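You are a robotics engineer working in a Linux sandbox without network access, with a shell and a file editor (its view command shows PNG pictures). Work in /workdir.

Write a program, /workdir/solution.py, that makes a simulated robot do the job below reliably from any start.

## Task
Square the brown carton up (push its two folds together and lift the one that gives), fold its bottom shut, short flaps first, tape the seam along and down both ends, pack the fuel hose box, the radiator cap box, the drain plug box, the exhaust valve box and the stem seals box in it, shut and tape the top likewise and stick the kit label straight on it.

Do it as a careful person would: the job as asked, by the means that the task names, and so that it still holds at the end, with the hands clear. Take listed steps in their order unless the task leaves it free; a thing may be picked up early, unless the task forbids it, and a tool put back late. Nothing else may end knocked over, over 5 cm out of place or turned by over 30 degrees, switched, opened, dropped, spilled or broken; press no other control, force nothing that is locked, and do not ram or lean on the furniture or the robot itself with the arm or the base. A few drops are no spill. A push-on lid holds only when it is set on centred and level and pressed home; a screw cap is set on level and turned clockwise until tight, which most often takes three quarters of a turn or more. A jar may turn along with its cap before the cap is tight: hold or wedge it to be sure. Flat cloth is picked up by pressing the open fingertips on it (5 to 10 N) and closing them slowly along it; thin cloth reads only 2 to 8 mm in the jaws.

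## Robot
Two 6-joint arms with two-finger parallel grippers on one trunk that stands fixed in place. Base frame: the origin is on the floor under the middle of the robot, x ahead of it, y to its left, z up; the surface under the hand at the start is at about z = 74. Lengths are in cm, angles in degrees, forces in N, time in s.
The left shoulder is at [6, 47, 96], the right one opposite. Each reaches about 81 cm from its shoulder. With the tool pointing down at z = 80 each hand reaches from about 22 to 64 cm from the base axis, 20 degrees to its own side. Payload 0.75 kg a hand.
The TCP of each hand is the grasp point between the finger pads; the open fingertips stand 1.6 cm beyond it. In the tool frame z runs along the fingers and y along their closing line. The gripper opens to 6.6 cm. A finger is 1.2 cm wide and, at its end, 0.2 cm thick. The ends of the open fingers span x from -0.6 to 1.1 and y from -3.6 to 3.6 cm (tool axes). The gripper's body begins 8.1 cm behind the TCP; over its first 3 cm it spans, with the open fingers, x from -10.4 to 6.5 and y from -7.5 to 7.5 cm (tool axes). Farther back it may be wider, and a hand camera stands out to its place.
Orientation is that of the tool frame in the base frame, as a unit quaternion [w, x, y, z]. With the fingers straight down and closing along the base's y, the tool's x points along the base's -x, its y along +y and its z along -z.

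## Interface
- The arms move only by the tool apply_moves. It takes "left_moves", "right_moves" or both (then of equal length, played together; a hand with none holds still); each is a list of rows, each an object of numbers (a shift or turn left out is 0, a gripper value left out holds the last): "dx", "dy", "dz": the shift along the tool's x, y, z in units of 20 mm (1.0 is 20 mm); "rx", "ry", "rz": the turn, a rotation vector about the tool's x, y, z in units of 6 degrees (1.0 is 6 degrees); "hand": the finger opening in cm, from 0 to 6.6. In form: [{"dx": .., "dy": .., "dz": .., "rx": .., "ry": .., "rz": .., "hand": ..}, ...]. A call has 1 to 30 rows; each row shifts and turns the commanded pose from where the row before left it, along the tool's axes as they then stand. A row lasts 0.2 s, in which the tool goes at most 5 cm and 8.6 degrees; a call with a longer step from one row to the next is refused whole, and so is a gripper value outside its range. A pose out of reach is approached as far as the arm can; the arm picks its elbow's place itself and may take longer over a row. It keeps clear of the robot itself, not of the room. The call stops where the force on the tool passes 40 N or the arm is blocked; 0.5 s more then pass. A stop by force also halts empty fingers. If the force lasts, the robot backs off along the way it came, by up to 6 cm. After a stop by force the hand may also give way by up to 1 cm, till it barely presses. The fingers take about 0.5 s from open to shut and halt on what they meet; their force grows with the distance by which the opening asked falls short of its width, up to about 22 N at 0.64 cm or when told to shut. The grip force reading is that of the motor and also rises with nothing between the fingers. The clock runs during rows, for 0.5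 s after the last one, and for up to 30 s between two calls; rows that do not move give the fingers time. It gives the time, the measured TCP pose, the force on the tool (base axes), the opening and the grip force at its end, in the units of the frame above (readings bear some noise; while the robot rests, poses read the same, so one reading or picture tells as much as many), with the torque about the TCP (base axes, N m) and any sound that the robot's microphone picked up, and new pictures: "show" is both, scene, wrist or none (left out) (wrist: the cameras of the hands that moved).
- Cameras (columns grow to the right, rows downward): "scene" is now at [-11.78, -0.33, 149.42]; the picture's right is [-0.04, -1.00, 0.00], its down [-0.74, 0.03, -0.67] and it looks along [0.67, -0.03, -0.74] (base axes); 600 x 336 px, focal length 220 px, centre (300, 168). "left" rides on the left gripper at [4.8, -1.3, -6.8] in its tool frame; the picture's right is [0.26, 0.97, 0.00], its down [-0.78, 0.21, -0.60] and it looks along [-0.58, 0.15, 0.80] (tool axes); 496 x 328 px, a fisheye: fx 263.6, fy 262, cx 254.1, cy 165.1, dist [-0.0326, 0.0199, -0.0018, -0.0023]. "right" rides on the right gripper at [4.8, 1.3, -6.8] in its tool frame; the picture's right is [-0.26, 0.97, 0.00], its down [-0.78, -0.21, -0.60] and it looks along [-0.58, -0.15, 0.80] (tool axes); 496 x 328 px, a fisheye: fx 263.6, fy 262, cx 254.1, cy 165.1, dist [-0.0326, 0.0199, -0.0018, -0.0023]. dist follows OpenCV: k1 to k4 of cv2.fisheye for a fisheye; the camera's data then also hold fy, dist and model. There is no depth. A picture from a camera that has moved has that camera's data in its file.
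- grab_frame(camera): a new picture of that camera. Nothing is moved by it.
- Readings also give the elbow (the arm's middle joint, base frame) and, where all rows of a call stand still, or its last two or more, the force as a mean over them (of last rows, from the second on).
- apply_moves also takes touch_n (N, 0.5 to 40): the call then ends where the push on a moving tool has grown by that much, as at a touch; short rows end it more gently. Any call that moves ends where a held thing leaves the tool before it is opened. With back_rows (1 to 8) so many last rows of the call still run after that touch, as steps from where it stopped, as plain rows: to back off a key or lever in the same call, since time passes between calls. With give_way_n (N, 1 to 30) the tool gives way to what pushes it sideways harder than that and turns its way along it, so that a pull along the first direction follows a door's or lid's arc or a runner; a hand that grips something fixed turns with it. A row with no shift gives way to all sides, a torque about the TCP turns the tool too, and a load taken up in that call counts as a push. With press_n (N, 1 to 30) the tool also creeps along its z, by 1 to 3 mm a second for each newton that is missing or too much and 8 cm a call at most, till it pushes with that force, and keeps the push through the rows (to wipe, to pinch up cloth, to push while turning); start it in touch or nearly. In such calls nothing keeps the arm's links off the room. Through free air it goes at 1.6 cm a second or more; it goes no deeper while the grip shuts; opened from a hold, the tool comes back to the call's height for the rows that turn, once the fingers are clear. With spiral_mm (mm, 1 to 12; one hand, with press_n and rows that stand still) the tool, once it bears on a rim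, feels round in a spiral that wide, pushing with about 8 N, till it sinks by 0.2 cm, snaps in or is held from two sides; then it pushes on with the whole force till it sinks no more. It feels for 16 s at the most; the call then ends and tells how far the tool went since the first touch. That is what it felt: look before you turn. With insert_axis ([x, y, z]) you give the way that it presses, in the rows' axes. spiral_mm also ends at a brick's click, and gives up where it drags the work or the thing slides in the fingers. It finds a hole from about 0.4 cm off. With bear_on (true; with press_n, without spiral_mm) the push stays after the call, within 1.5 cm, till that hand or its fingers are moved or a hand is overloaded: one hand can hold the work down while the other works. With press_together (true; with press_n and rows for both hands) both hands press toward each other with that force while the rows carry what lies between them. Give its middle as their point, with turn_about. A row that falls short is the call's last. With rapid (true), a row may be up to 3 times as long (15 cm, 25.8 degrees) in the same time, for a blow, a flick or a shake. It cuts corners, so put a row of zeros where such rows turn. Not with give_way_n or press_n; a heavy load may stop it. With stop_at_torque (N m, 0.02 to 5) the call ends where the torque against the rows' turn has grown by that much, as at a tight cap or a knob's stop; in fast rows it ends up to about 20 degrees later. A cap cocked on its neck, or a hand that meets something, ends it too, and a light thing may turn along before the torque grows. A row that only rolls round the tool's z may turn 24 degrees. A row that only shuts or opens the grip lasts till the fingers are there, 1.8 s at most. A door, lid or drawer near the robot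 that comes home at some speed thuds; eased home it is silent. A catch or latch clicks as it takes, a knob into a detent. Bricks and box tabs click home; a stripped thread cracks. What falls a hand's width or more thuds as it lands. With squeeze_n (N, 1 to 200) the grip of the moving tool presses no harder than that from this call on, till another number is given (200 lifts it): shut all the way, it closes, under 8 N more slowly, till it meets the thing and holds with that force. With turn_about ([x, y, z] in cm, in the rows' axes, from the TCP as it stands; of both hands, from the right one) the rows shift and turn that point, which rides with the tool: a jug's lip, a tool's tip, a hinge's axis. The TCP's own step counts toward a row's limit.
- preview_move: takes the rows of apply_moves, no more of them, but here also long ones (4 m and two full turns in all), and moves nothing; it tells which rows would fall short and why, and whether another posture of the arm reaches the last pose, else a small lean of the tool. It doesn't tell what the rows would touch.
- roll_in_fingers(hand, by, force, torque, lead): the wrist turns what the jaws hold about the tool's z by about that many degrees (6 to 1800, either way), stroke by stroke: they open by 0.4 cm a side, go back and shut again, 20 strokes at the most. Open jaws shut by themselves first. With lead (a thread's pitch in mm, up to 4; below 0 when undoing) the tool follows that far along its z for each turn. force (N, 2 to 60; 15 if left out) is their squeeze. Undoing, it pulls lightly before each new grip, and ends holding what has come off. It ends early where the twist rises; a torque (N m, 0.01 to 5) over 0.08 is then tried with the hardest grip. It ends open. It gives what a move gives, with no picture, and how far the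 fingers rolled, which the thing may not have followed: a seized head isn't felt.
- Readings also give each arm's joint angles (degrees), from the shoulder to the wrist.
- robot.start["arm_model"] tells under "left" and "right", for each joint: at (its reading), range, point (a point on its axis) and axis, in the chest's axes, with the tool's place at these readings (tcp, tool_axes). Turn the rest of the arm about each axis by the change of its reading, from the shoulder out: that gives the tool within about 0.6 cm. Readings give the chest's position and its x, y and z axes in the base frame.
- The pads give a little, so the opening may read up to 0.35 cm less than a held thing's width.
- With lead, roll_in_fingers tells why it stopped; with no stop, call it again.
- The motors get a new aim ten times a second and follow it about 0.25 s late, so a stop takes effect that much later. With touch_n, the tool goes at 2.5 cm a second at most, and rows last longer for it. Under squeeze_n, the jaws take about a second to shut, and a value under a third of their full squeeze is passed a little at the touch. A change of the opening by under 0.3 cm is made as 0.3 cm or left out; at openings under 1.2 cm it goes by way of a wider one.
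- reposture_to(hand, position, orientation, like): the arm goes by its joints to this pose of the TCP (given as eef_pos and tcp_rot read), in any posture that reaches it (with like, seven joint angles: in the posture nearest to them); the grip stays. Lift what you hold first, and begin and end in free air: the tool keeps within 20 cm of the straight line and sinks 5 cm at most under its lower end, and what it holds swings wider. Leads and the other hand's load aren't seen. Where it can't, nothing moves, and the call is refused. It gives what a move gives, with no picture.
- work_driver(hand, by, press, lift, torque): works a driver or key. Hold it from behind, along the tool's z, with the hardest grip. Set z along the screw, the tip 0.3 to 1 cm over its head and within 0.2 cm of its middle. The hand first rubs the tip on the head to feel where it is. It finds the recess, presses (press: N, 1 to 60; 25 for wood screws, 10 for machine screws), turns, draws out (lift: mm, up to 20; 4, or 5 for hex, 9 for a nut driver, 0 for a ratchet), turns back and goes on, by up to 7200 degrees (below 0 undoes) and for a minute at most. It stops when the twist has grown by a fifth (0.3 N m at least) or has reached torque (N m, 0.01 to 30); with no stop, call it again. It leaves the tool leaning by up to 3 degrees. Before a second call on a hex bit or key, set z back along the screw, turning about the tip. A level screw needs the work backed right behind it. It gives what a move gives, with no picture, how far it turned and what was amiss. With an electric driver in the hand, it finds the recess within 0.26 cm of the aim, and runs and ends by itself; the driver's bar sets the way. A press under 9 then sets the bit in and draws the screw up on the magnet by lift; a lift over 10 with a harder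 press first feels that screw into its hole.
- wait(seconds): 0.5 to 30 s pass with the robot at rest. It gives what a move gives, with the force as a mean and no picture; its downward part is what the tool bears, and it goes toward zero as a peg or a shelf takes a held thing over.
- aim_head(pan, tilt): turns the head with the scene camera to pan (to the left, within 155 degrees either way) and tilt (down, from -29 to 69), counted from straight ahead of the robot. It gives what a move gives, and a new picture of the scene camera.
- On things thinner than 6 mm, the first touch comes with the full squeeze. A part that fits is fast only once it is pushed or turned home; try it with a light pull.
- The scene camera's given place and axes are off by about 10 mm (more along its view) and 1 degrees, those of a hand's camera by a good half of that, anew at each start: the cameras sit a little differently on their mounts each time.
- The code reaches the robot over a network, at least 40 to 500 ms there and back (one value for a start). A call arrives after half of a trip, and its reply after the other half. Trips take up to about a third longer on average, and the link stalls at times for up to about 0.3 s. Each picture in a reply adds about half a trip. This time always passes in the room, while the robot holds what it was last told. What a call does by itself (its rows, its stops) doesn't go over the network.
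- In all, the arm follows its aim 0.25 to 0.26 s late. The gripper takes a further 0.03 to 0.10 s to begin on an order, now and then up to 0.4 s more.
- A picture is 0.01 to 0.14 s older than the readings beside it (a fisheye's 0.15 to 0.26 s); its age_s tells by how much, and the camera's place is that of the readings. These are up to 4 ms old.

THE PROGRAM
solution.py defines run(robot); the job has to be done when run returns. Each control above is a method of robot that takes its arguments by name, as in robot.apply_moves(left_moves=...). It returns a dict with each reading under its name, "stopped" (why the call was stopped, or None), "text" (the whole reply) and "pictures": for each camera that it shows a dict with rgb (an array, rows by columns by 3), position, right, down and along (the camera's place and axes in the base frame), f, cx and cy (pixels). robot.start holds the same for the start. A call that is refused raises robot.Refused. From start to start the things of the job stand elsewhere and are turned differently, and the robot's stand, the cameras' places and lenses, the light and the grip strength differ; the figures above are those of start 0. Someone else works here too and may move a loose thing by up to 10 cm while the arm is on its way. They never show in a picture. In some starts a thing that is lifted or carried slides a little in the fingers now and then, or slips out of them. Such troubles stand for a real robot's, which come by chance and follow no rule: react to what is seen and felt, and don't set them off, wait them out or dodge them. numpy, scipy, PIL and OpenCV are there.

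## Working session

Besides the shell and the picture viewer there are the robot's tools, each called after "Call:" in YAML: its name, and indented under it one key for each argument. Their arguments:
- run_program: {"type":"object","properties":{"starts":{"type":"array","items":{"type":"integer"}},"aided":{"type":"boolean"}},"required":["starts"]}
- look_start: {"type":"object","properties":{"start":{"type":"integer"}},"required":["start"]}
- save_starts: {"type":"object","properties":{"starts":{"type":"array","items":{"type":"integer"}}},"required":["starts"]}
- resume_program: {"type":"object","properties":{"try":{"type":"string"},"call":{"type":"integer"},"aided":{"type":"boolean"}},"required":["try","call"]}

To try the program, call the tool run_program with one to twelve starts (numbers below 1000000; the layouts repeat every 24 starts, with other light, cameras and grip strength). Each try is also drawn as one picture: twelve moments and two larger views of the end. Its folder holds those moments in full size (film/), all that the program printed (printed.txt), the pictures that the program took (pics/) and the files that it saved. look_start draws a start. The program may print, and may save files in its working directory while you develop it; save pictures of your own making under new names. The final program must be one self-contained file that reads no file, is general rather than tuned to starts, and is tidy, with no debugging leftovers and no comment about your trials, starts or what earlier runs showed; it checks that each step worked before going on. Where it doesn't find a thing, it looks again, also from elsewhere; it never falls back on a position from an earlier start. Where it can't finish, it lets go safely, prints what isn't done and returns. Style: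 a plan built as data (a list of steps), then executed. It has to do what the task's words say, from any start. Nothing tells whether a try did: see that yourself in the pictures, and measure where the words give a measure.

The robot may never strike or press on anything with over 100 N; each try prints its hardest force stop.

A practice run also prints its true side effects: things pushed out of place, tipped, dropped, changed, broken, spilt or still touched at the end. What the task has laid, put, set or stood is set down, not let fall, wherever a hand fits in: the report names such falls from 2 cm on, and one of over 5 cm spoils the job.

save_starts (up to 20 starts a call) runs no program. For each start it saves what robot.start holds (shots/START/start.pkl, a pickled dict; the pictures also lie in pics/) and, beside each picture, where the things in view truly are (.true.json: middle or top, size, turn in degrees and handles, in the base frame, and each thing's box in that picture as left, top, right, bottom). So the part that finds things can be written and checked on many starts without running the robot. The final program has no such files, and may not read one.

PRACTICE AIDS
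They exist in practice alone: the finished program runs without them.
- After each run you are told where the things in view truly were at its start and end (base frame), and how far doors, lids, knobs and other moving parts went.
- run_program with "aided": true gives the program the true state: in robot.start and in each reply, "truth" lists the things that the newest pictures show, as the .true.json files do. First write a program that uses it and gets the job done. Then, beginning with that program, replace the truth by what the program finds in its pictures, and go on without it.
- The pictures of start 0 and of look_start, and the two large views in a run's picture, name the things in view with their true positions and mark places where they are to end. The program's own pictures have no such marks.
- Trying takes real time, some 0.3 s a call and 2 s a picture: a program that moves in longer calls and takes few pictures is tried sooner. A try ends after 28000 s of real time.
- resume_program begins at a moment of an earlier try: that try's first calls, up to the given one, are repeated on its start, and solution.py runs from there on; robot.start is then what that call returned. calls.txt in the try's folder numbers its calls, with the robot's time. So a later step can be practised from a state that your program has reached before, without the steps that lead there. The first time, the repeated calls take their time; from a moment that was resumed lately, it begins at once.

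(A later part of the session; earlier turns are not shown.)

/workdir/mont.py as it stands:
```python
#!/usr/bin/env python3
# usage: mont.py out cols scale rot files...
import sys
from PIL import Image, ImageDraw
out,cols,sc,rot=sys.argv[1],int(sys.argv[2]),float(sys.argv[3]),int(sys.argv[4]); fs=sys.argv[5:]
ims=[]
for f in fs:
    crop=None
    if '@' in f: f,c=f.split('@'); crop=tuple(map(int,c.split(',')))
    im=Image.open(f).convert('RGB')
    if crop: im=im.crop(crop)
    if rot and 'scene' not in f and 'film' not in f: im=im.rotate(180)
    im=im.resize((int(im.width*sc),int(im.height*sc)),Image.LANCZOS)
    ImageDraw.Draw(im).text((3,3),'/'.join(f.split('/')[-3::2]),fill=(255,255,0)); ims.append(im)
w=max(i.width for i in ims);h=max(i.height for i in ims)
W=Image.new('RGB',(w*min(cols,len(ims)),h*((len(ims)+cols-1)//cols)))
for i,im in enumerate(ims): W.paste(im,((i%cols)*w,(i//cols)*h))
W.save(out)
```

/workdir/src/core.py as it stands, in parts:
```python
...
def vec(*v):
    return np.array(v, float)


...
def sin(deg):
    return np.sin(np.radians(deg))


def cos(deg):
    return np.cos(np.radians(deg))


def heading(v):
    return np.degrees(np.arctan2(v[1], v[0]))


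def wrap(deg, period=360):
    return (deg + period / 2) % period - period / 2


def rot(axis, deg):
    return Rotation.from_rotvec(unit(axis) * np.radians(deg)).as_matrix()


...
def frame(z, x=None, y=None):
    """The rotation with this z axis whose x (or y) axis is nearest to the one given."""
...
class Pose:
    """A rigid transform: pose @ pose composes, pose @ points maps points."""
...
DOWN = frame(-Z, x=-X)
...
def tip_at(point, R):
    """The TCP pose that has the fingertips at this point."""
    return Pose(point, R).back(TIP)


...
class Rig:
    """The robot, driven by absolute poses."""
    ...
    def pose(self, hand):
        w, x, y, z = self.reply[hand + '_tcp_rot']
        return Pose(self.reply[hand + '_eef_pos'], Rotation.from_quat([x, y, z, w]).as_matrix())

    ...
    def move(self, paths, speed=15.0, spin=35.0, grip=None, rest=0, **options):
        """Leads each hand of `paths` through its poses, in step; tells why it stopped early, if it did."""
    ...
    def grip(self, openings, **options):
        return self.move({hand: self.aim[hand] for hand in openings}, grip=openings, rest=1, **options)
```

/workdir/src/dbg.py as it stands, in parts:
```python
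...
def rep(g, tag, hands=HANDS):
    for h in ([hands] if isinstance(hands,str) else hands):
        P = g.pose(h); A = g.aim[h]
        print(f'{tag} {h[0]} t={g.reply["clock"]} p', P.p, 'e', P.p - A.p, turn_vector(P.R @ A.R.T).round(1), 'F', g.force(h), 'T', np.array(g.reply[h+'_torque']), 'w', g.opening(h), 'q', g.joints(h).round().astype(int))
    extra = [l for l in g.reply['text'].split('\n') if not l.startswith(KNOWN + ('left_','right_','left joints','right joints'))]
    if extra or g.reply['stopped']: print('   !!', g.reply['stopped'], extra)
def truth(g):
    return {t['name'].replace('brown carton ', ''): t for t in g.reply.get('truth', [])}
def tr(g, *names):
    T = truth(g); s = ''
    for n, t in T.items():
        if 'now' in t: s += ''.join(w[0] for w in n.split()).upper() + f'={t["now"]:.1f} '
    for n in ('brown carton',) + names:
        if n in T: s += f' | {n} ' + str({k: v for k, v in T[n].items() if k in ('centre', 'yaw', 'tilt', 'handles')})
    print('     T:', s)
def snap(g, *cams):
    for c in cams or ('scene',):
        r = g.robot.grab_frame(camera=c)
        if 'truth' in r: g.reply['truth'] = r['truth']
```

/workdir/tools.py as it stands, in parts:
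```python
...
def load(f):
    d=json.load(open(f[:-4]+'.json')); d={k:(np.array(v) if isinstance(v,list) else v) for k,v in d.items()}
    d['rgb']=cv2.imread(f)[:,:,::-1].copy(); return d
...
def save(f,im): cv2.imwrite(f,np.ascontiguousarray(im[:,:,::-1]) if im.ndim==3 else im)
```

```bash
cd /workdir; R=$(ls -d runs/* | tail -1); echo $R; cut -c1-165 $R/printed.txt;  P=$R/pics; F=($(ls $P/*scene.png)); ./mont.py v/a.png 2 2.5 1 $(for f in ${F[@]}; do echo $f@130,70,470,270; done)
```

```text
runs/010_start5
up4 l t=18.7 p [43.21 23.52 75.3 ] e [0.91 0.84 0.65] [-0.1 -0.7  1.5] F [-0.1 12.2 10.5] T [0.04 0.08 0.05] w 0.0 q [ 22  34 109  44  33  77]
up4 r t=18.7 p [ 42.85 -19.51  77.28] e [ 0.38 -1.33 -1.49] [-0.6  1.4 -1.3] F [  4.6 -12.4  -4.1] T [-0.17 -0.02 -0.04] w 0.0 q [  18   40  105   69   51 -132]
     T: LTF=-0.0 LW=6.9 BTF=0.0 FTF=0.0 BW=173.1 LBF=0.0 FBF=0.1 BBF=0.0  | brown carton {'centre': [38.1, 11.0, 74.3], 'yaw': -93.0, 'tilt': 0}
up5 l t=19.8 p [43.21 23.52 75.3 ] e [0.91 0.84 0.65] [-0.1 -0.7  1.5] F [ 0.6 12.7  9.2] T [-0.01  0.08  0.03] w 0.0 q [ 22  34 109  44  33  77]
up5 r t=19.8 p [ 42.9  -19.32  78.31] e [ 0.43 -1.44 -1.46] [-0.6  1.4 -1.5] F [  3.  -14.1  -3.2] T [-0.16 -0.03 -0.01] w 0.0 q [  18   38  105   68   52 -130]
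     T: LTF=-0.0 LW=10.4 BTF=0.0 FTF=0.0 BW=169.6 LBF=0.0 FBF=0.1 BBF=0.0  | brown carton {'centre': [38.1, 11.0, 74.3], 'yaw': -93.0, 'tilt': 0}
a22 r t=20.9 p [ 41.75 -18.57  79.6 ] e [ 0.57 -1.7  -1.32] [-1.3  0.8 -1.3] F [  3.9 -22.1   0. ] T [-0.27 -0.04  0.18] w 0.0 q [  18   37  108   75   55 -136]
     T: LTF=-0.0 LW=15.7 BTF=0.0 FTF=0.0 BW=164.3 LBF=0.0 FBF=0.1 BBF=0.0  | brown carton {'centre': [37.9, 11.7, 74.3], 'yaw': -95.0, 'tilt': 0}
a30 r t=22.1 p [ 41.73 -17.72  81.87] e [ 0.53 -1.7  -0.83] [-0.8  0.9 -1.3] F [ -1.1 -27.5   6. ] T [-0.18  0.01  0.2 ] w 0.0 q [  17   37  108   81   61 -140]
     T: LTF=0.0 LW=24.7 BTF=0.0 FTF=0.0 BW=155.3 LBF=0.0 FBF=0.1 BBF=0.0  | brown carton {'centre': [37.9, 11.8, 74.3], 'yaw': -95.0, 'tilt': 0}
a45 r t=23.6 p [ 40.93 -13.39  85.37] e [-0.28 -0.09  0.02] [ 0.2  0.3 -0.3] F [-4.2 -2.9  2.4] T [-0.1  -0.06 -0.06] w 0.0 q [  22   37  107   89   66 -141]
     T: LTF=0.7 LW=21.3 BTF=-0.1 BW=158.7 FTF=0.4 LBF=0.0 BBF=0.0 FBF=0.5  | brown carton {'centre': [37.1, 11.7, 76.7], 'yaw': -98.0, 'tilt': 12}
a30 r t=25.1 p [ 41.08 -15.58  82.87] e [-0.12  0.44  0.17] [1.1 0.4 0.1] F [ 2.5  1.  -0.8] T [0.09 0.   0.01] w 0.0 q [  20   37  108   83   62 -140]
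     T: LTF=0.6 LW=18.6 BTF=-0.1 BW=161.4 FTF=0.4 LBF=0.0 BBF=0.0 FBF=0.5  | brown carton {'centre': [37.1, 11.4, 76.1], 'yaw': -97.0, 'tilt': 9}
a20 r t=26.4 p [ 41.27 -16.68  80.89] e [0.07 0.48 0.64] [ 0.7 -0.4  0.3] F [ 0.8 -0.1  1.4] T [-0.09 -0.04 -0.02] w 0.0 q [  19   40  108   83   62 -144]
     T: LTF=0.6 LW=18.6 BTF=-0.1 BW=161.4 FTF=0.4 LBF=0.0 FBF=0.5 BBF=0.0  | brown carton {'centre': [37.1, 11.2, 75.3], 'yaw': -97.0, 'tilt': 5}
a45 r t=28.3 p [ 40.59 -13.59  83.95] e [-0.62 -0.29 -1.4 ] [-0.7  2.2 -0.4] F [-1.  -2.4 -2.7] T [-0.08 -0.06 -0.06] w 0.0 q [  22   39  107   89   66 -141]
     T: LTF=0.6 BTF=-0.1 LW=18.7 BW=161.3 FTF=0.4 LBF=0.0 BBF=0.0 FBF=0.6  | brown carton {'centre': [37.0, 11.3, 76.7], 'yaw': -97.0, 'tilt': 12}
a60 r t=29.9 p [ 40.63 -10.    85.45] e [-0.58 -0.31 -1.42] [-0.3  2.  -0.1] F [-0.4 -1.3 -3.6] T [0.09 0.02 0.1 ] w 0.0 q [  26   38  104   91   64 -137]
     T: BTF=-0.1 BW=161.3 LTF=0.6 LW=18.7 FTF=0.4 BBF=0.0 LBF=0.0 FBF=0.7  | brown carton {'centre': [36.9, 11.4, 77.8], 'yaw': -97.0, 'tilt': 16}
a75 r t=31.8 p [40.98 -6.2  87.31] e [-0.23 -0.15  0.01] [ 0.3  0.5 -0. ] F [-3.  -3.1  0.3] T [0.06 0.02 0.06] w 0.0 q [  30   38   99   92   61 -133]
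     T: BTF=-0.1 BW=161.6 LTF=0.6 LW=18.4 FTF=0.4 RBF=0.0 BBF=0.0 LBF=0.0  | brown carton {'centre': [36.9, 11.9, 79.0], 'yaw': -97.0, 'tilt': 22}
a90 r t=33.1 p [41.68 -3.23 88.41] e [ 0.47 -0.54  0.66] [ 0.6 -0.  -0.5] F [-3.7 -9.1  3.7] T [0.1  0.02 0.07] w 0.0 q [  33   39   94   92   58 -129]
     T: BTF=-0.1 BW=164.5 LTF=0.5 LW=15.5 FTF=0.3 RBF=0.0 BBF=0.0 LBF=0.0  | brown carton {'centre': [37.0, 12.5, 79.9], 'yaw': -97.0, 'tilt': 27}
a75 r t=34.7 p [41.19 -5.73 86.66] e [-0.02  0.32 -0.64] [-0.1  1.1 -0.1] F [ 3.7  2.5 -2.3] T [-0.01  0.02 -0.15] w 0.0 q [  31   39   98   92   60 -132]
     T: BTF=-0.1 BW=164.8 LTF=0.5 LW=15.2 FTF=0.3 RBF=0.0 BBF=0.0 LBF=0.0  | brown carton {'centre': [36.9, 12.1, 79.0], 'yaw': -97.0, 'tilt': 23}
a60 r t=36.0 p [41.1  -8.89 85.26] e [-0.11  0.3  -0.75] [-0.1  1.4 -0.1] F [ 4.   2.  -4.2] T [-0.04 -0.02 -0.09] w 0.0 q [  27   40  102   92   63 -137]
     T: BTF=-0.1 BW=164.9 LTF=0.5 LW=15.1 FTF=0.3 RBF=0.0 BBF=0.0 LBF=-0.0  | brown carton {'centre': [36.8, 11.8, 78.1], 'yaw': -97.0, 'tilt': 18}
a45 r t=37.9 p [ 41.15 -12.13  84.24] e [-0.06  0.46 -0.41] [ 0.3  0.9 -0.1] F [ 4.5  1.8 -2.2] T [-0.04 -0.04 -0.13] w 0.0 q [  23   40  105   90   66 -141]
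     T: BTF=-0.1 LTF=0.5 BW=164.9 LW=15.1 FTF=0.3 RBF=0.0 LBF=-0.0 BBF=0.0  | brown carton {'centre': [36.7, 11.5, 77.3], 'yaw': -97.0, 'tilt': 15}
a30 r t=39.2 p [ 40.87 -14.78  81.34] e [-0.33  0.38 -0.86] [0.4 1.4 0.2] F [ 5.2  1.4 -4.9] T [0.12 0.03 0.01] w 0.0 q [  21   39  107   84   61 -140]
     T: BTF=-0.1 LTF=0.5 LW=15.1 BW=164.9 FTF=0.3 RBF=0.0 LBF=-0.0 BBF=0.0  | brown carton {'centre': [36.7, 11.3, 76.3], 'yaw': -97.0, 'tilt': 10}
                                                                                                                                                                     
```

View /workdir/v/a.png

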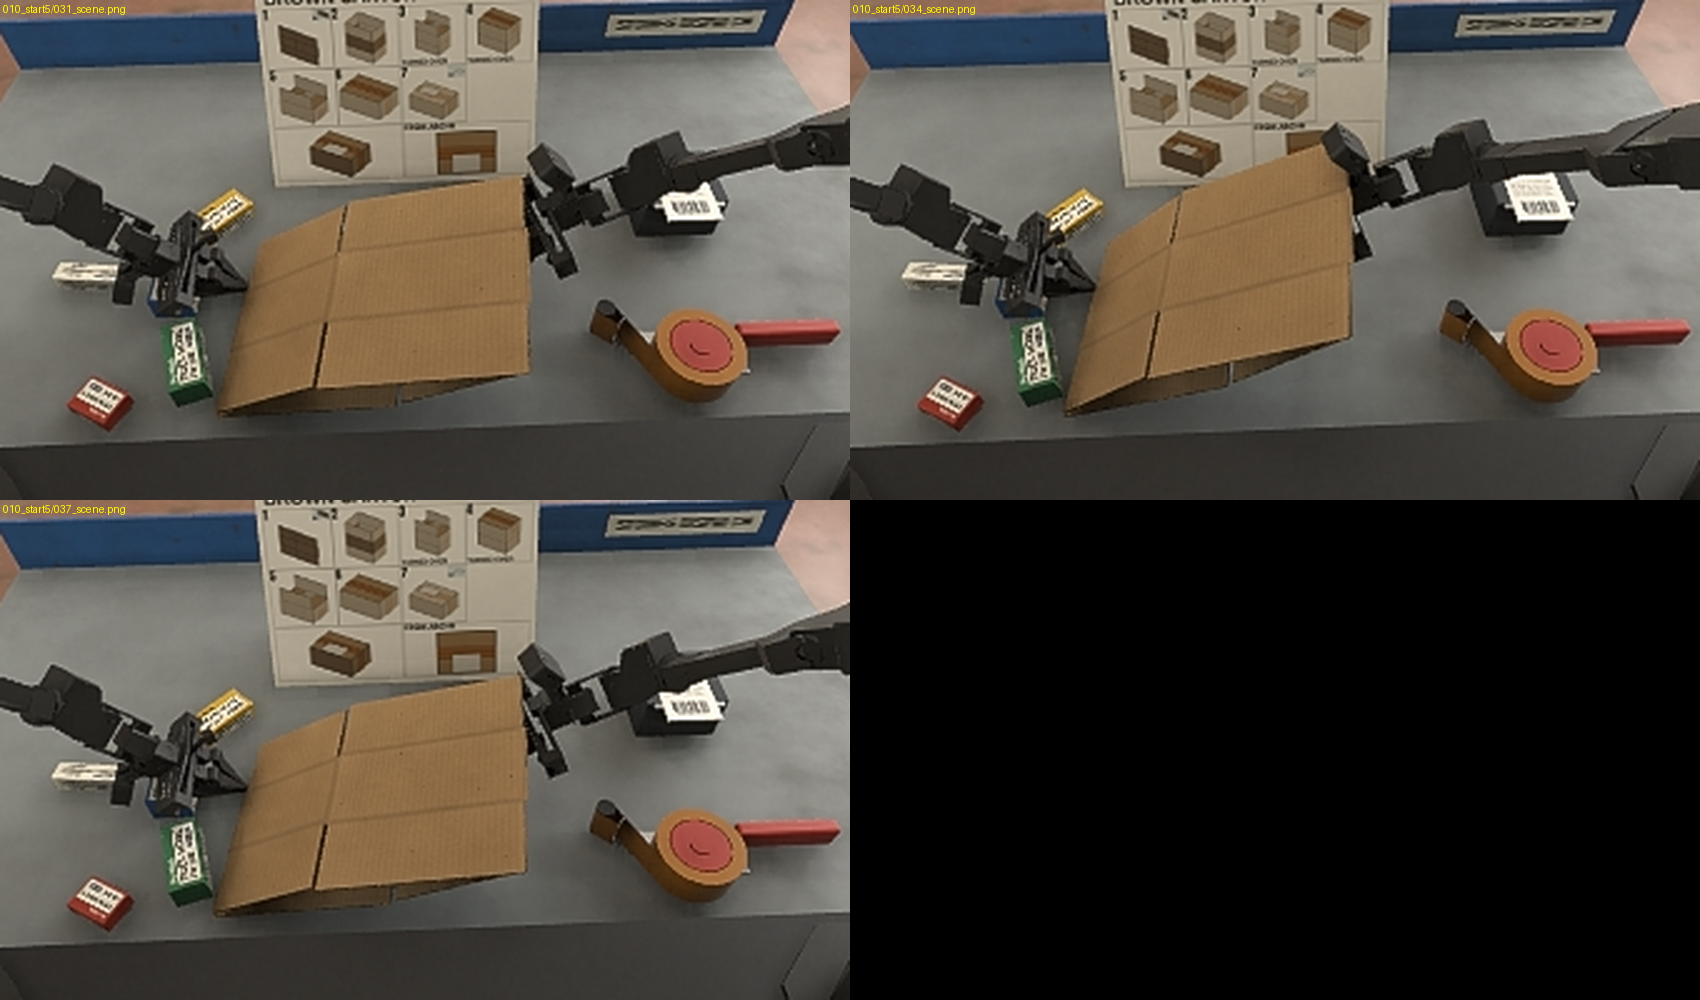

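```bash
cd /workdir; cat >> src/dbg.py <<'EOF'

import pickle, glob, os, copy
def _key(r): return (r['clock'], tuple(r['left_eef_pos']), tuple(r['right_eef_pos']))
class Spy:
    def __init__(s, robot):
        s._r = robot; s.start = robot.start; s.Refused = robot.Refused; s.n = 0; s.g = None; s.mem = {}
    def dump(s):
        if s.g is not None:
            with open('state.pkl', 'ab') as f: pickle.dump((_key(s.g.reply), s.n, {h: (a.p, a.R) for h, a in s.g.aim.items()}, s.mem), f)
    def __getattr__(s, name):
        f = getattr(s._r, name)
        def call(**kw):
            s.dump(); r = f(**kw); s.n += 1
            return r
        return call
def run(robot):
    spy = Spy(robot); g = Rig(spy)
    if robot.start['clock'] > 0:
        k = _key(robot.start); best = None
        for fn in sorted(glob.glob('../*/state.pkl'))[::-1][:60]:
            with open(fn, 'rb') as f:
                while True:
                    try: e = pickle.load(f)
                    except EOFError: break
                    d = abs(e[0][0] - k[0]) + np.abs(np.array(e[0][1:]) - np.array(k[1:])).sum()
                    if best is None or d < best[0] - 1e-9: best = (d, e, fn)
            if best and best[0] < 1e-6: break
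        print('resumed', best and (best[0], best[1][1], best[2]))
        if best and best[0] < 1.5:
            e = best[1]; g.aim = {h: Pose(*a) for h, a in e[2].items()}; spy.mem = e[3]; spy.n = e[1]
    spy.g = g
    try: main(g, spy.mem)
    except Trouble as e: print('TROUBLE', e)
    finally: spy.dump(); print(' ' * 3000)
EOF
sed -i "s/print(f'{tag} {h\[0\]} t={g.reply\[\"clock\"\]} p'/print(f'{tag} {h[0]} #{g.robot.n} p'/" src/dbg.py
cat > show.sh <<'EOF'
#!/bin/bash
# show.sh [width] : print the last run and make a montage of its pictures
R=$(ls -d runs/* | tail -1); echo $R; cut -c1-${1:-160} $R/printed.txt | grep -v '^ *$'
python3 - "$R" "${2:-3}" <<'PY'
import sys,glob
from PIL import Image,ImageDraw
fs=sorted(glob.glob(sys.argv[1]+'/pics/*.png')); fs=[f for f in fs if f.split('/')[-1][:3]!=fs[0].split('/')[-1][:3]]; cols=int(sys.argv[2]); ims=[]
for f in fs[-12:]:
    im=Image.open(f).convert('RGB')
    im=im.crop((160,65,440,250)).resize((560,370),Image.LANCZOS) if 'scene' in f else im.rotate(180).resize((560,370),Image.LANCZOS)
    ImageDraw.Draw(im).text((3,3),f.split('/')[-1],fill=(255,255,0)); ims.append(im)
if ims:
    W=Image.new('RGB',(560*min(cols,len(ims)),370*((len(ims)+cols-1)//cols)))
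    for i,im in enumerate(ims): W.paste(im,((i%cols)*560,(i//cols)*370))
    W.save('v/a.png')
PY
EOF
chmod +x show.sh
cat > src/e2.py <<'EOF'
def main(g, mem):
    def RL(t): return frame([0, -sin(t), -cos(t)], x=-Y)
    def RR(t): return rot(Z,8) @ frame([0.0, sin(t), -cos(t)], x=[0,-cos(t),-sin(t)])
    H = vec(41, -1.2, 74.2)
    g.aim = {'left': tip_at([42.3, 22.0, 73.2], RL(25)), 'right': tip_at(H + 15.5*vec(0, -cos(30), sin(30)), RR(62))}
    g.move({'right': g.aim['right']+vec(0,-5,0)}); tr(g)
    g.move({'right': g.aim['right']+vec(0,0,10),'left': g.aim['left']+vec(0,2,14)}); snap(g); tr(g)
    T=truth(g)
    for n,to in [('radiator cap box',(40,56)),('fuel hose box',(28,52))]:
        b=T[n]; R=rot(Z,wrap(b['yaw'],180))@DOWN
        P=tip_at([*b['centre'][:2],75.0],R)
        g.move({'left':P+8*Z},grip={'left':6.6}); g.move({'left':P},speed=8); snap(g,'left'); g.grip({'left':0},squeeze_n=10); rep(g,'got','left')
        Q=tip_at([*to,75.0],DOWN)
        g.move({'left':[P+8*Z,Q+8*Z,Q]}); g.grip({'left':6.6}); g.move({'left':Q+10*Z}); tr(g,n)
    c=T['brown carton']; C=Pose(c['centre'],rot(Z,c['yaw']+90))
    def RY(t): return frame([0, sin(t), -cos(t)], x=-X)
    L=C@tip_at([0,12.8,-1.2],RY(-36))
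    a0=T['left wall']['now']
    def at(a,out=0,t=12): return C@(tip_at(vec(0,-12-17*cos(a),17*sin(a)),RY(t))+RY(t)@vec(0,-1.5-out,2.5))
    g.move({'left':[L+12*Z,L],'right':[at(a0,2)+10*Z,at(a0,2)]},grip={'left':0,'right':0},squeeze_n=200); tr(g)
    for a in [30,40,50,60,70,80,90,97]:
        g.move({'right':at(a,-1.3)},speed=6); rep(g,f'a{a}','right'); tr(g)
    snap(g)
    g.move({'right':at(97,6)},speed=6); tr(g)
    g.reply=g.robot.wait(seconds=10); tr(g)
    g.move({'right':at(97,12)+8*Z,'left':[L+vec(0,5,3),L+vec(0,8,15)]}); tr(g); rep(g,'end')
    snap(g)
EOF
cat src/core.py src/dbg.py src/e2.py > solution.py
```

```text
(no output)
```

Call:
resume_program:
  try: "010_start5"
  call: 19
  aided: true

```text
start 5: the program crashed; ended at 53 s after 17 calls; force stops 0; side effects: none; picture: runs/011_start5/film.png
truly, at the start (base frame, cm): brown carton middle [38.5, 8.5, 74.2], turned -90.0 degrees; fuel hose box middle [31.5, 28.2, 76.0], turned 21.0 degrees; brown carton inside top [34.0, 8.5, 82.8], turned -90.0 degrees; radiator cap box middle [42.8, 32.2, 76.0], turned 180.0 degrees; drain plug box middle [57.0, 28.3, 75.3], turned -42.0 degrees; exhaust valve box middle [46.1, 44.4, 75.4], turned -96.0 degrees; stem seals box middle [26.6, 38.4, 75.1], turned 62.0 degrees; kit label middle [53.5, -40.5, 81.5], turned -90.0 degrees; brown carton back bottom flap middle [29.1, -8.5, 75.2], turned to 0.0 degrees (shut 90.0, open 0.0); brown carton back wall middle [38.5, -8.5, 75.2], turned to 178.0 degrees (shut 90.0, open 0.0); brown carton front bottom flap middle [29.1, 8.5, 74.2], turned to 0.0 degrees (shut 90.0, open 0.0); brown carton left bottom flap middle [29.5, 12.0, 74.9], turned to 0.0 degrees (shut 90.0, open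 0.0); brown carton left wall middle [38.5, 12.0, 74.9], turned to 2.0 degrees (shut 90.0, open 0.0); brown carton back top flap middle [47.9, -8.5, 75.2], turned to 0.0 degrees (shut 90.0, open 0.0); brown carton front top flap middle [47.9, 8.5, 74.2], turned to 0.0 degrees (shut 90.0, open 0.0); brown carton left top flap middle [47.5, 12.0, 74.9], turned to 0.0 degrees (shut 90.0, open 0.0)
truly, at the end (base frame, cm): brown carton middle [36.6, 10.6, 74.2], turned -98.0 degrees; fuel hose box middle [28.4, 52.1, 76.0], turned 3.0 degrees; brown carton inside top [32.2, 11.2, 82.8], turned -98.0 degrees; radiator cap box middle [40.2, 56.0, 76.0], turned -179.0 degrees; drain plug box middle [57.0, 28.3, 75.3], turned -42.0 degrees; exhaust valve box middle [46.1, 44.4, 75.4], turned -96.0 degrees; stem seals box middle [26.6, 38.4, 75.1], turned 62.0 degrees; kit label middle [53.5, -40.5, 81.5], turned -90.0 degrees; brown carton right top flap middle [42.7, -10.9, 74.5], turned to -0.1 degrees (shut 90.0, open 0.0); brown carton right wall middle [33.8, -9.7, 74.5], turned to 2.0 degrees (shut 90.0, open 0.0); brown carton back top flap middle [43.6, -7.5, 75.2], turned to 0.1 degrees (shut 90.0, open 0.0); brown carton back wall middle [34.3, -6.2, 75.2], turned to 178.0 degrees (shut 90.0, open 0.0); red tape gun middle [30.0, -39.7, 76.9], turned 90.0 degrees; brown carton right bottom flap middle [24.9, -8.5, 74.5], turned to 0.0 degrees (shut 90.0, open 0.0); brown carton back bottom flap middle [25.0, -5.0, 75.2], turned to 0.0 degrees (shut 90.0, open 0.0); label feeder middle [56.1, -40.5, 77.7], turned -90.0 degrees
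truly, parts that move: brown carton back bottom flap turns from 90 (shut) to 0 (open) degrees: 0 at the start, 0 to 0 on the way, 0 at the end; brown carton back wall turns from 90 (shut) to 0 (open) degrees: 178 at the start, 155.3 to 178 on the way, 178 at the end; brown carton front bottom flap turns from 90 (shut) to 0 (open) degrees: 0 at the start, 0 to 0.1 on the way, 0.1 at the end; brown carton left bottom flap turns from 90 (shut) to 0 (open) degrees: 0 at the start, 0 to 0 on the way, 0 at the end; brown carton left wall turns from 90 (shut) to 0 (open) degrees: 2 at the start, 2 to 24.7 on the way, 2 at the end; brown carton back top flap turns from 90 (shut) to 0 (open) degrees: 0 at the start, 0 to 0.1 on the way, 0.1 at the end; brown carton front top flap turns from 90 (shut) to 0 (open) degrees: 0 at the start, 0 to 0 on the way, 0 at the end; brown carton left top flap turns from 90 (shut) to 0 (open) degrees: 0 at the start, 0 to 0.2 on the way, 0.2 at the end
                                                                                                                                                                                                                                                                                                                                                                                                                                                                                                                                                                                                                                                                                                                                                                                                                                                                                                                                                                                                                                                                                                                                                                                                                                                                                                                                                                                                                                                             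                                                                                                                                                                                                                                                                                                                                                                                                                                                                                                                                                                                                                      
Traceback (most recent call last):
  File "solution.py", line 248, in run
    try: main(g, spy.mem)
         ~~~~^^^^^^^^^^^^
  File "solution.py", line 265, in main
    c=T['brown carton']; C=Pose(c['centre'],rot(Z,c['yaw']+90))
      ~^^^^^^^^^^^^^^^^
KeyError: 'brown carton'
```

```bash
cd /workdir; head -3 runs/010_start5/calls.txt; ./show.sh
```

```text
1 4.0 s apply_moves
2 6.3 s apply_moves
3 6.5 s grab_frame
runs/011_start5
resumed None
     T: LTF=0.2 LW=2.0 RTF=-0.1 RW=2.0 FTF=0.0 BTF=0.1 BW=178.0 LBF=0.0 FBF=0.1 
     T: LW=2.0 LTF=0.2 RTF=-0.1 FTF=0.0 RW=2.0 BTF=0.1 LBF=0.0 BW=178.0 FBF=0.1 
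got l #7 p [43.12 32.05 77.26] e [ 0.32 -0.15  0.66] [-0.5 -0.6  0.1] F [ 1.3 -0.4  6.3] T [ 0.27  0.19 -0.02] w 5.47 q [ 22  29 109   0  42  22]
     T: RTF=-0.1 RW=2.0 BTF=0.1 BW=178.0 RBF=0.0 BBF=0.0  | brown carton {'centre': [36.6, 10.6, 74.2], 'yaw': -98.0, 'tilt': 0} | radiator cap box {'centre': [
got l #14 p [32.02 28.12 77.08] e [ 0.42 -0.28  0.48] [-0.4 -0.6  0. ] F [ 0.6 -0.3  1.4] T [-0.08 -0.1  -0.02] w 4.45 q [ 36  20 128   0  32  55]
     T: RTF=-0.1 RW=2.0 BTF=0.1 BW=178.0 RBF=0.0 BBF=0.0  | brown carton {'centre': [36.6, 10.6, 74.2], 'yaw': -98.0, 'tilt': 0} | fuel hose box {'centre': [28.
Traceback (most recent call last):
  File "solution.py", line 248, in run
    try: main(g, spy.mem)
         ~~~~^^^^^^^^^^^^
  File "solution.py", line 265, in main
    c=T['brown carton']; C=Pose(c['centre'],rot(Z,c['yaw']+90))
      ~^^^^^^^^^^^^^^^^
KeyError: 'brown carton'
```

View /workdir/v/a.png

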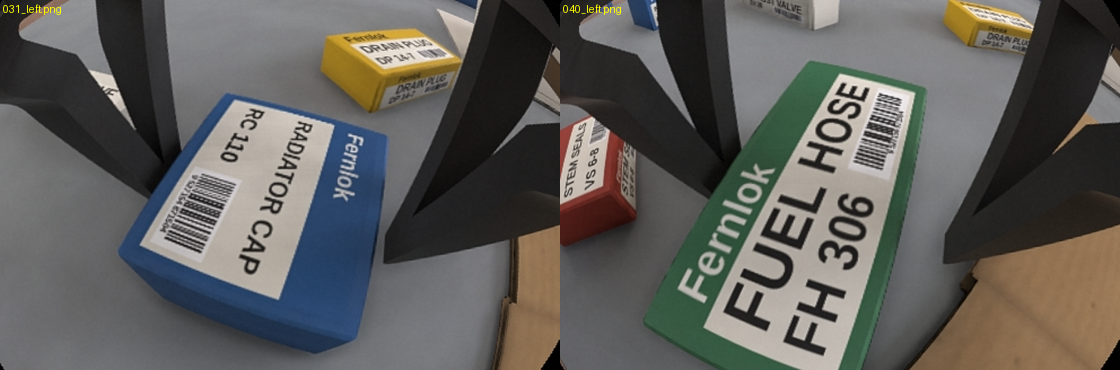

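```bash
cd /workdir; cat > src/carton.py <<'EOF'


# ---------------------------------------------------------------- the carton

LENGTH, WIDTH, CARD, FLAP = 24.0, 17.0, 0.35, 8.6
WALLS = ('front', 'right', 'back', 'left')
HINGE_HEIGHT = {'front': 5.08, 'back': 5.08, 'right': 4.7, 'left': 4.7}
ENDS = {'bottom': -1, 'top': 1}


class Carton:
    """Own axes: x toward the left wall, y from front to back, z from bottom to top; origin in the middle."""

    def __init__(self, pose, square=90.0, flaps=None):
        self.pose, self.square = pose, square
        self.flaps = {(wall, end): 0.0 for wall in WALLS for end in ENDS} | (flaps or {})

    def wall(self, name):
        """Own-axes middle, direction along, outward normal and length of a wall."""
        side = vec(-cos(self.square), sin(self.square), 0)
        middle, along, length = {'front': (-side * WIDTH / 2, X, LENGTH), 'back': (side * WIDTH / 2, -X, LENGTH),
                                 'left': (X * LENGTH / 2, side, WIDTH), 'right': (-X * LENGTH / 2, -side, WIDTH)}[name]
        out = np.cross(along, Z)
        return middle + out * CARD / 2, along, out, length

    def flap(self, name, end):
        """Own-axes middle of the hinge, direction along it, direction to the free edge and length of a flap."""
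        middle, along, out, length = self.wall(name)
        angle = self.flaps[name, end]
        return middle + Z * ENDS[end] * HINGE_HEIGHT[name], along, Z * ENDS[end] * cos(angle) - out * sin(angle), length - 0.6
EOF
cat >> src/dbg.py <<'EOF'

def true_carton(g, guess=None):
    T = truth(g) if not isinstance(g, dict) else g
    sq = [T[w + ' wall']['now'] if w != 'back' else 180 - T['back wall']['now'] for w in WALLS if w + ' wall' in T]
    fl = {(w, e): T[f'{w} {e} flap']['now'] for w in WALLS for e in ENDS if f'{w} {e} flap' in T}
    c = Carton(Pose(), sq[0] if sq else 90, fl); A = []; B = []
    if 'brown carton' in T: A.append(c.wall('front')[0]); B.append(T['brown carton']['centre'])
    for w in WALLS:
        if w + ' wall' in T: A.append(c.wall(w)[0]); B.append(T[w + ' wall']['centre'])
    for (w, e) in fl:
        h, al, d, _ = c.flap(w, e); t = T[f'{w} {e} flap']
        A += [h, h + d * FLAP / 2]; B += [t['pivot'], t['centre']]
    if len(A) < 4: return None
    A = np.array(A); B = np.array(B)
    R = Rotation.align_vectors(B - B.mean(0), A - A.mean(0))[0].as_matrix()
    c.pose = Pose(B.mean(0) - R @ A.mean(0), R); c.res = np.abs(c.pose @ A - B).max(); c.seen = fl; c.sq_seen = bool(sq)
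    return c
def cstr(c):
    seen = getattr(c, 'seen', c.flaps)
    f = lambda e: ' '.join(f'{w[0]}{c.flaps[w, e]:.0f}' for w in WALLS if (w, e) in seen)
    return f'p {c.pose.p} u {c.pose.R[:,0]} w {c.pose.R[:,2]} sq {c.square:.1f} bot[{f("bottom")}] top[{f("top")}]'
def tr(g, *names):
    T = truth(g); c = true_carton(g)
    s = cstr(c) + (f' res {c.res:.2f}' if c.res > 0.25 else '') if c else 'no carton'
    for n in names:
        if n in T: s += f' | {n[:8]} ' + ' '.join(str(v) for k, v in T[n].items() if k in ('centre', 'yaw', 'tilt', 'handles'))
    print('     T:', s)
EOF
cat > b.sh <<'EOF'
#!/bin/bash
cd /workdir; cat src/core.py src/carton.py src/dbg.py "$@" > solution.py; python3 -c "import ast;ast.parse(open('/workdir/solution.py').read())"
EOF
chmod +x b.sh
cat > src/e2.py <<'EOF'
def main(g, mem):
    g.move({'right':Pose([30,-30,100],DOWN)}); snap(g); tr(g)
    c=true_carton(g); C=Pose([*c.pose.p[:2],74],rot(Z,heading(c.pose.R[:,0])-90))
    def RL(t): return frame([0, -sin(t), -cos(t)], x=-Y)
    def RR(t): return frame([0.0, sin(t), -cos(t)], x=[0,-cos(t),-sin(t)])
    L = C@tip_at([1, 21.7, -0.8], RL(25))
    R = C@tip_at([1, -22.0, -0.3], RR(45))
    g.move({'left': L + 12*Z, 'right': R + 12*Z}, grip={'left': 2.5, 'right': 2.5}, squeeze_n=200)
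    # first shift the carton away from the gun
    P=C@tip_at([-3,0,-0.3],DOWN)
    g.move({'right':[P+8*Z,P]},speed=8,grip={'right':6.6}); rep(g,'press','right')
    D=Pose([44.5,0,74])
    P=D@tip_at([-3,0,-0.3],DOWN); g.move({'right':P},speed=6); rep(g,'drag','right'); tr(g)
    g.move({'right':[P+10*Z,R+12*Z]},grip={'right':2.5}); snap(g); tr(g)
    c=true_carton(g); C=Pose([*c.pose.p[:2],74],rot(Z,heading(c.pose.R[:,0])-90)); mem['C']=(C.p,C.R)
    L = C@tip_at([-0.5, 21.7, -0.8], RL(25))
    R = C@tip_at([-0.5, -22.0, -0.3], RR(45))
    g.move({'left': [L+8*Z,L], 'right': [R+8*Z,R]}, speed=8); rep(g, 'down'); tr(g)
    def at(a,push,up,t): return C@tip_at(vec(-0.5,-3.5-17*cos(a)+push,17*sin(a)+up),RR(t))
    for a,push,up,t in [(2,2,-0.9,45),(2,3.5,-0.5,45),(2,3.7,1,45),(6,3.7,1,45),(12,3.5,1,45),(20,2.5,0.5,40),(30,2,0,35),(45,1.7,-1,30),(60,1.7,-2,30),(75,1.7,-2,35),(90,1.7,-2,40)]:
        P={'right':at(a,push,up,t)}
        if a==45: P['left']=C@tip_at([-0.5, 22.2, -0.4], RL(43))
        g.move(P, speed=4); rep(g, f'a{a}','right'); tr(g)
        if a in (6,): snap(g,'left','right','scene')
        if a in (45,90): snap(g)
    g.move({'right':at(90,-4,-2,40)}, speed=4); tr(g)
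EOF
./b.sh src/e2.py; tail -2 runs/011_start5/calls.txt
```

```text
35 51.1 s apply_moves
36 52.6 s apply_moves
```

Call:
resume_program:
  try: "011_start5"
  call: 36
  aided: true

```text
start 5: the program ran to its end; ended at 96 s after 25 calls; force stops 0; side effects: kit carton right is still touched; kit carton left is still touched; kit valve is still touched; kit carton does not stay where it was left; picture: runs/012_start5/film.png
truly, at the start (base frame, cm): brown carton middle [38.5, 8.5, 74.2], turned -90.0 degrees; fuel hose box middle [31.5, 28.2, 76.0], turned 21.0 degrees; brown carton inside top [34.0, 8.5, 82.8], turned -90.0 degrees; radiator cap box middle [42.8, 32.2, 76.0], turned 180.0 degrees; drain plug box middle [57.0, 28.3, 75.3], turned -42.0 degrees; exhaust valve box middle [46.1, 44.4, 75.4], turned -96.0 degrees; stem seals box middle [26.6, 38.4, 75.1], turned 62.0 degrees; kit label middle [53.5, -40.5, 81.5], turned -90.0 degrees; brown carton back bottom flap middle [29.1, -8.5, 75.2], turned to 0.0 degrees (shut 90.0, open 0.0); brown carton back wall middle [38.5, -8.5, 75.2], turned to 178.0 degrees (shut 90.0, open 0.0); brown carton front bottom flap middle [29.1, 8.5, 74.2], turned to 0.0 degrees (shut 90.0, open 0.0); brown carton left bottom flap middle [29.5, 12.0, 74.9], turned to 0.0 degrees (shut 90.0, open 0.0); brown carton left wall middle [38.5, 12.0, 74.9], turned to 2.0 degrees (shut 90.0, open 0.0); brown carton back top flap middle [47.9, -8.5, 75.2], turned to 0.0 degrees (shut 90.0, open 0.0); brown carton front top flap middle [47.9, 8.5, 74.2], turned to 0.0 degrees (shut 90.0, open 0.0); brown carton left top flap middle [47.5, 12.0, 74.9], turned to 0.0 degrees (shut 90.0, open 0.0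)
truly, at the end (base frame, cm): brown carton middle [44.7, 8.9, 74.8], turned -93.0 degrees; fuel hose box middle [28.4, 52.1, 76.0], turned 3.0 degrees; radiator cap box middle [40.2, 56.0, 76.0], turned -179.0 degrees; drain plug box middle [57.0, 28.3, 75.3], turned -42.0 degrees; exhaust valve box middle [46.4, 44.4, 75.7], turned -96.0 degrees; stem seals box middle [26.6, 38.4, 75.1], turned 62.0 degrees; kit label middle [53.5, -40.5, 81.5], turned -90.0 degrees; brown carton left wall middle [45.2, 18.2, 83.7], turned to 73.8 degrees (shut 90.0, open 0.0); brown carton right wall middle [43.8, -6.0, 82.3], turned to 73.8 degrees (shut 90.0, open 0.0); brown carton left top flap middle [54.2, 17.7, 83.7], turned to 0.1 degrees (shut 90.0, open 0.0); brown carton left bottom flap middle [36.2, 18.8, 83.7], turned to 0.0 degrees (shut 90.0, open 0.0); brown carton back wall middle [44.4, 3.3, 91.2], turned to 106.2 degrees (shut 90.0, open 0.0); brown carton right top flap middle [52.8, -6.5, 82.3], turned to 0.2 degrees (shut 90.0, open 0.0); brown carton right bottom flap middle [34.8, -5.5, 82.3], turned to 0.0 degrees (shut 90.0, open 0.0); brown carton back top flap middle [53.7, 2.8, 91.2], turned to 0.1 degrees (shut 90.0, open 0.0); brown carton back bottom flap middle [35.0, 3.9, 91.2], turned to 0.1 degrees (shut 90.0, open 0.0)
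truly, parts that move: brown carton back bottom flap turns from 90 (shut) to 0 (open) degrees: 0 at the start, 0 to 0.1 on the way, 0.1 at the end; brown carton back wall turns from 90 (shut) to 0 (open) degrees: 178 at the start, 87.3 to 178 on the way, 106.2 at the end; brown carton front bottom flap turns from 90 (shut) to 0 (open) degrees: 0 at the start, 0 to 0.1 on the way, 0.1 at the end; brown carton left bottom flap turns from 90 (shut) to 0 (open) degrees: 0 at the start, 0 to 0 on the way, 0 at the end; brown carton left wall turns from 90 (shut) to 0 (open) degrees: 2 at the start, 2 to 92.7 on the way, 73.8 at the end; brown carton back top flap turns from 90 (shut) to 0 (open) degrees: 0 at the start, 0 to 0.1 on the way, 0.1 at the end; brown carton front top flap turns from 90 (shut) to 0 (open) degrees: 0 at the start, 0 to 0.3 on the way, 0.3 at the end; brown carton left top flap turns from 90 (shut) to 0 (open) degrees: 0 at the start, 0 to 0.2 on the way, 0.1 at the end
```

```bash
cd /workdir; ./show.sh 130
```

```text
runs/012_start5
resumed (np.float64(0.09000000000000696), 17, '../011_start5/state.pkl')
     T: p [35.43  2.18 74.72] u [0.13 0.99 0.  ] w [ 0.99 -0.13  0.  ] sq 2.0 bot[r0 b0 l0] top[r-0 b0]
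press r #21 p [32.68  3.13 77.23] e [0.23 0.55 1.93] [ 1.3 -0.5  0. ] F [-3.  -5.7 12.6] T [0.17 0.13 0.05] w 6.53 q [62 56 55  0 
drag r #22 p [40.9   1.25 77.2 ] e [-0.6   1.25  1.9 ] [ 2.1 -0.6  0.6] F [-8.1 -6.9  9.6] T [0.43 0.05 0.02] w 6.6 q [54 64 39  1
     T: p [43.46  0.84 74.7 ] u [ 0.03  1.   -0.  ] w [ 1.   -0.03  0.  ] sq 2.0 bot[f0 r0 b0 l0] top[f0 b0]
     T: p [43.81 -1.55 74.7 ] u [0.02 1.   0.  ] w [ 1.   -0.02 -0.  ] sq 2.0 bot[f0 r0 b0 l0] top[l0]
down l #25 p [43.64 20.94 75.26] e [-0.06  0.11  0.61] [ 0.  -0.1 -0.2] F [-5.2  4.5  6.5] T [ 0.    0.18 -0.12] w 2.52 q [ 25  36
down r #25 p [ 42.73 -24.39  75.75] e [-0.18  0.28  0.92] [ 0.9 -0.1  0.1] F [-6.8 -5.   9.9] T [-0.02 -0.01  0.04] w 2.45 q [  13
     T: p [43.81 -1.55 74.69] u [0.02 1.   0.  ] w [ 1.   -0.02 -0.  ] sq 2.0 bot[f0 r0 b0 l0] top[r-0 l0]
a2 r #26 p [ 44.08 -22.78  75.75] e [ 1.11 -1.62  0.93] [ 0.4 -1.4 -1.7] F [ -4.3 -21.2  12.1] T [-0.04 -0.08  0.25] w 2.52 q [  1
     T: p [44.14 -0.31 74.7 ] u [0.01 1.   0.01] w [ 1.   -0.01  0.  ] sq 2.1 bot[r0 b0 l0] top[r-0 b0 l0]
a2 r #27 p [ 44.51 -22.28  75.8 ] e [ 1.51 -2.62  0.58] [-0.2 -1.4 -2.6] F [ -3.1 -26.    9.1] T [-0.02 -0.17  0.27] w 2.52 q [  1
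     T: p [44.51  0.17 74.72] u [0.01 1.   0.01] w [ 1.   -0.01 -0.  ] sq 2.0 bot[r0 b0 l0] top[r0 b0 l0]
a2 r #28 p [ 44.26 -22.2   75.87] e [ 1.26 -2.74 -0.85] [-0.9 -0.1 -2.9] F [ -0.4 -25.8   4. ] T [-0.18 -0.14  0.03] w 2.52 q [  1
     T: p [44.45  0.23 74.72] u [0.01 1.   0.01] w [ 1.   -0.01 -0.01] sq 2.1 bot[r0 b0 l0] top[f0 r0 l0]
a6 r #29 p [ 44.07 -22.11  76.34] e [ 1.07 -2.73 -1.57] [-1.5  1.  -3.1] F [  4.2 -25.   -3.8] T [-0.29 -0.09 -0.04] w 2.52 q [  1
     T: p [44.48  0.25 74.96] u [0.01 1.   0.01] w [ 1.   -0.01 -0.  ] sq 3.8 bot[r0 b0 l0] top[f0 r0 l0]
a12 r #33 p [ 44.23 -21.85  78.47] e [ 1.23 -2.55 -1.2 ] [-1.   0.8 -3.2] F [  3.7 -22.9  -1.1] T [-0.28 -0.11 -0.14] w 2.52 q [  
     T: p [44.5   0.38 75.98] u [0.01 1.   0.01] w [ 1.   -0.01 -0.  ] sq 10.8 bot[r0 b0 l0] top[r0 l0]
a20 r #34 p [ 43.19 -21.24  80.27] e [ 0.19 -1.7  -1.27] [-0.6  1.9 -1.8] F [ -0.8 -16.8  -0.5] T [-0.03  0.04  0.06] w 2.52 q [  
     T: p [44.5   0.54 76.74] u [0.01 1.   0.01] w [ 1.   -0.01  0.  ] sq 15.9 bot[r0 b0 l0] top[r0 l0]
a30 r #35 p [ 43.21 -20.23  82.6 ] e [ 0.2  -1.55 -1.21] [-0.7  1.5 -1.2] F [ -1.5 -13.3  -0.4] T [-0.13 -0.11 -0.03] w 2.52 q [  
     T: p [44.51  0.9  77.76] u [0.01 1.   0.01] w [ 1.   -0.01 -0.  ] sq 23.4 bot[r0 b0 l0] top[r0 l0]
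a45 r #36 p [ 43.62 -17.79  85.65] e [ 0.56 -1.63 -0.76] [-0.6  0.6 -1.4] F [ -0.4 -13.2   3.6] T [-0.12 -0.14 -0.15] w 2.52 q [ 2
     T: p [44.65  2.1  79.59] u [0.04 1.   0.04] w [ 1.   -0.04  0.  ] sq 36.2 bot[r0 b0 l0] top[r0 l0]
a60 r #38 p [ 44.61 -14.22  89.46] e [ 1.49 -1.58  1.35] [ 0.8 -1.1 -2.1] F [ -2.9 -17.1  14.2] T [-0.03 -0.25 -0.16] w 2.52 q [ 3
     T: p [44.74  3.88 81.55] u [0.04 1.   0.04] w [ 1.   -0.04  0.  ] sq 54.0 bot[r0 l0] top[r0 b0 l0]
a75 r #39 p [44.63 -9.6  92.29] e [ 1.44 -0.94  2.56] [ 1.7 -2.  -2. ] F [ -0.7 -10.   15. ] T [-0.05  0.01  0.08] w 2.45 q [ 34  
     T: p [44.85  6.31 82.94] u [0.04 1.   0.05] w [ 1.   -0.04  0.  ] sq 73.2 bot[r0 l0] top[r0 b0 l0]
a90 r #40 p [44.43 -4.64 93.32] e [ 1.17 -0.27  3.09] [ 2.5 -2.2 -1.3] F [ 0.3 -4.5 14.8] T [ 0.02 -0.16 -0.03] w 2.58 q [ 38  28 
     T: p [44.71  8.81 83.48] u [0.06 1.   0.05] w [ 1.   -0.06  0.  ] sq 92.5 bot[r0 l0] top[r0 b0 l0]
     T: p [44.52  6.13 83.  ] u [0.06 1.   0.05] w [ 1.   -0.06  0.  ] sq 73.9 bot[r0 b0 l0] top[r0 b0 l0]
```

View /workdir/v/a.png

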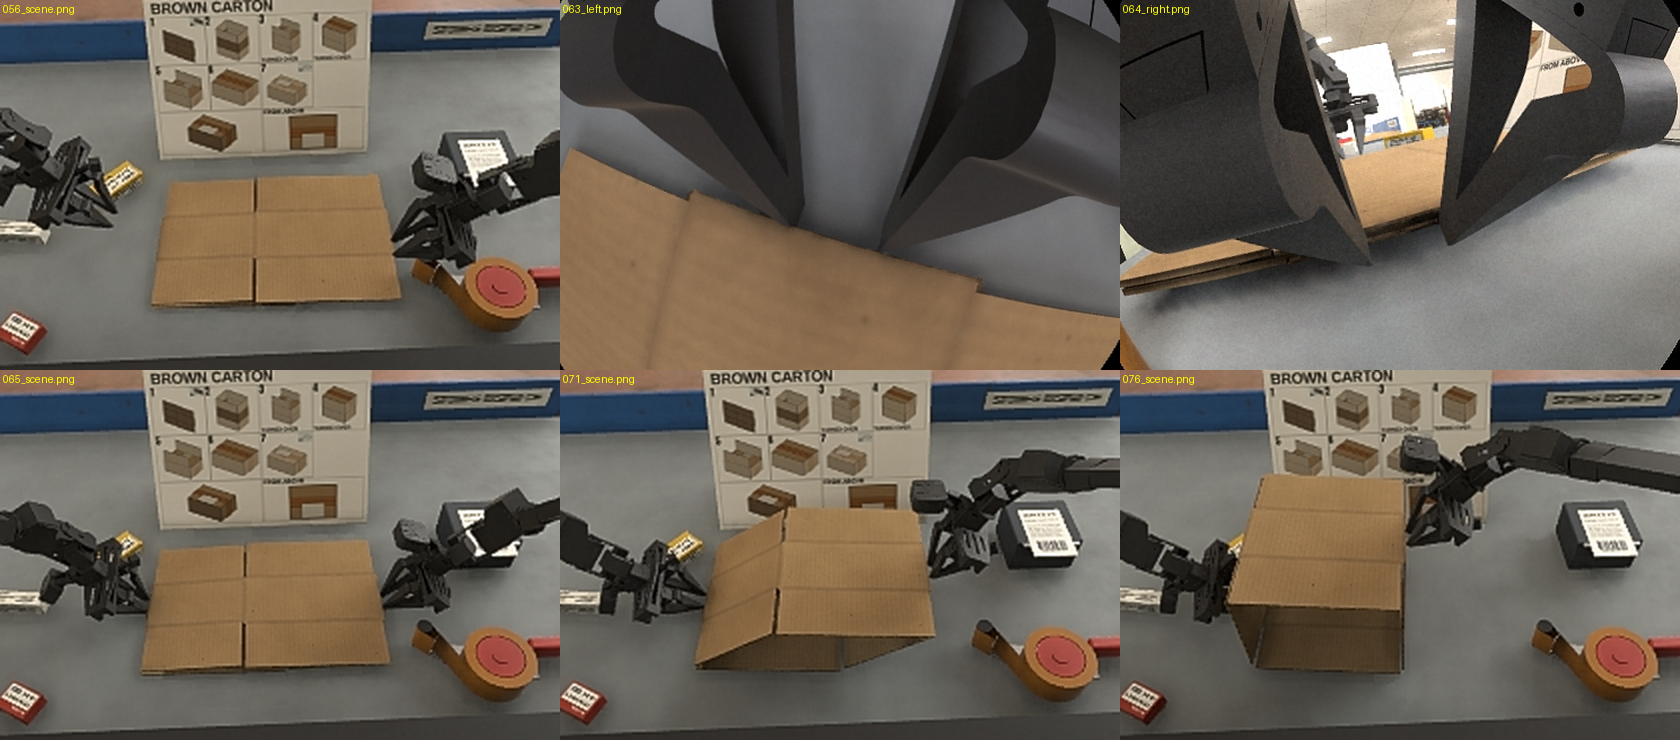

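```bash
cd /workdir; tail -4 runs/012_start5/calls.txt; cat > src/e2.py <<'EOF'
def main(g, mem):
    g.robot.n=60
    C=Pose(*mem['C'])
    def RL(t): return frame([0, -sin(t), -cos(t)], x=-Y)
    def RR(t): return frame([0.0, sin(t), -cos(t)], x=[0,-cos(t),-sin(t)])
    def at(a,t=50,r=15): return C@tip_at(vec(-0.5,-3.0-r*cos(a),r*sin(a)),RR(t))
    g.move({'right':[g.pose('right')+vec(-1,-1.2,0),at(88,60)]}, speed=4); rep(g,'x','right'); tr(g)
    for a in [80,70,60,50,40,70,90,100,107,90,80,70,60,50]:
        P={'right':at(a,65,14)}
        if a==100: P['left']=C@tip_at([-0.5, 22.5, -0.2], rot(Z,20)@RL(45))
        g.move(P, speed=8); rep(g, f'a{a}','right'); tr(g)
        if a==107: snap(g)
EOF
./b.sh src/e2.py
```

```text
58 91.3 s apply_moves
59 93.3 s apply_moves
60 93.5 s grab_frame
61 95.9 s apply_moves
```

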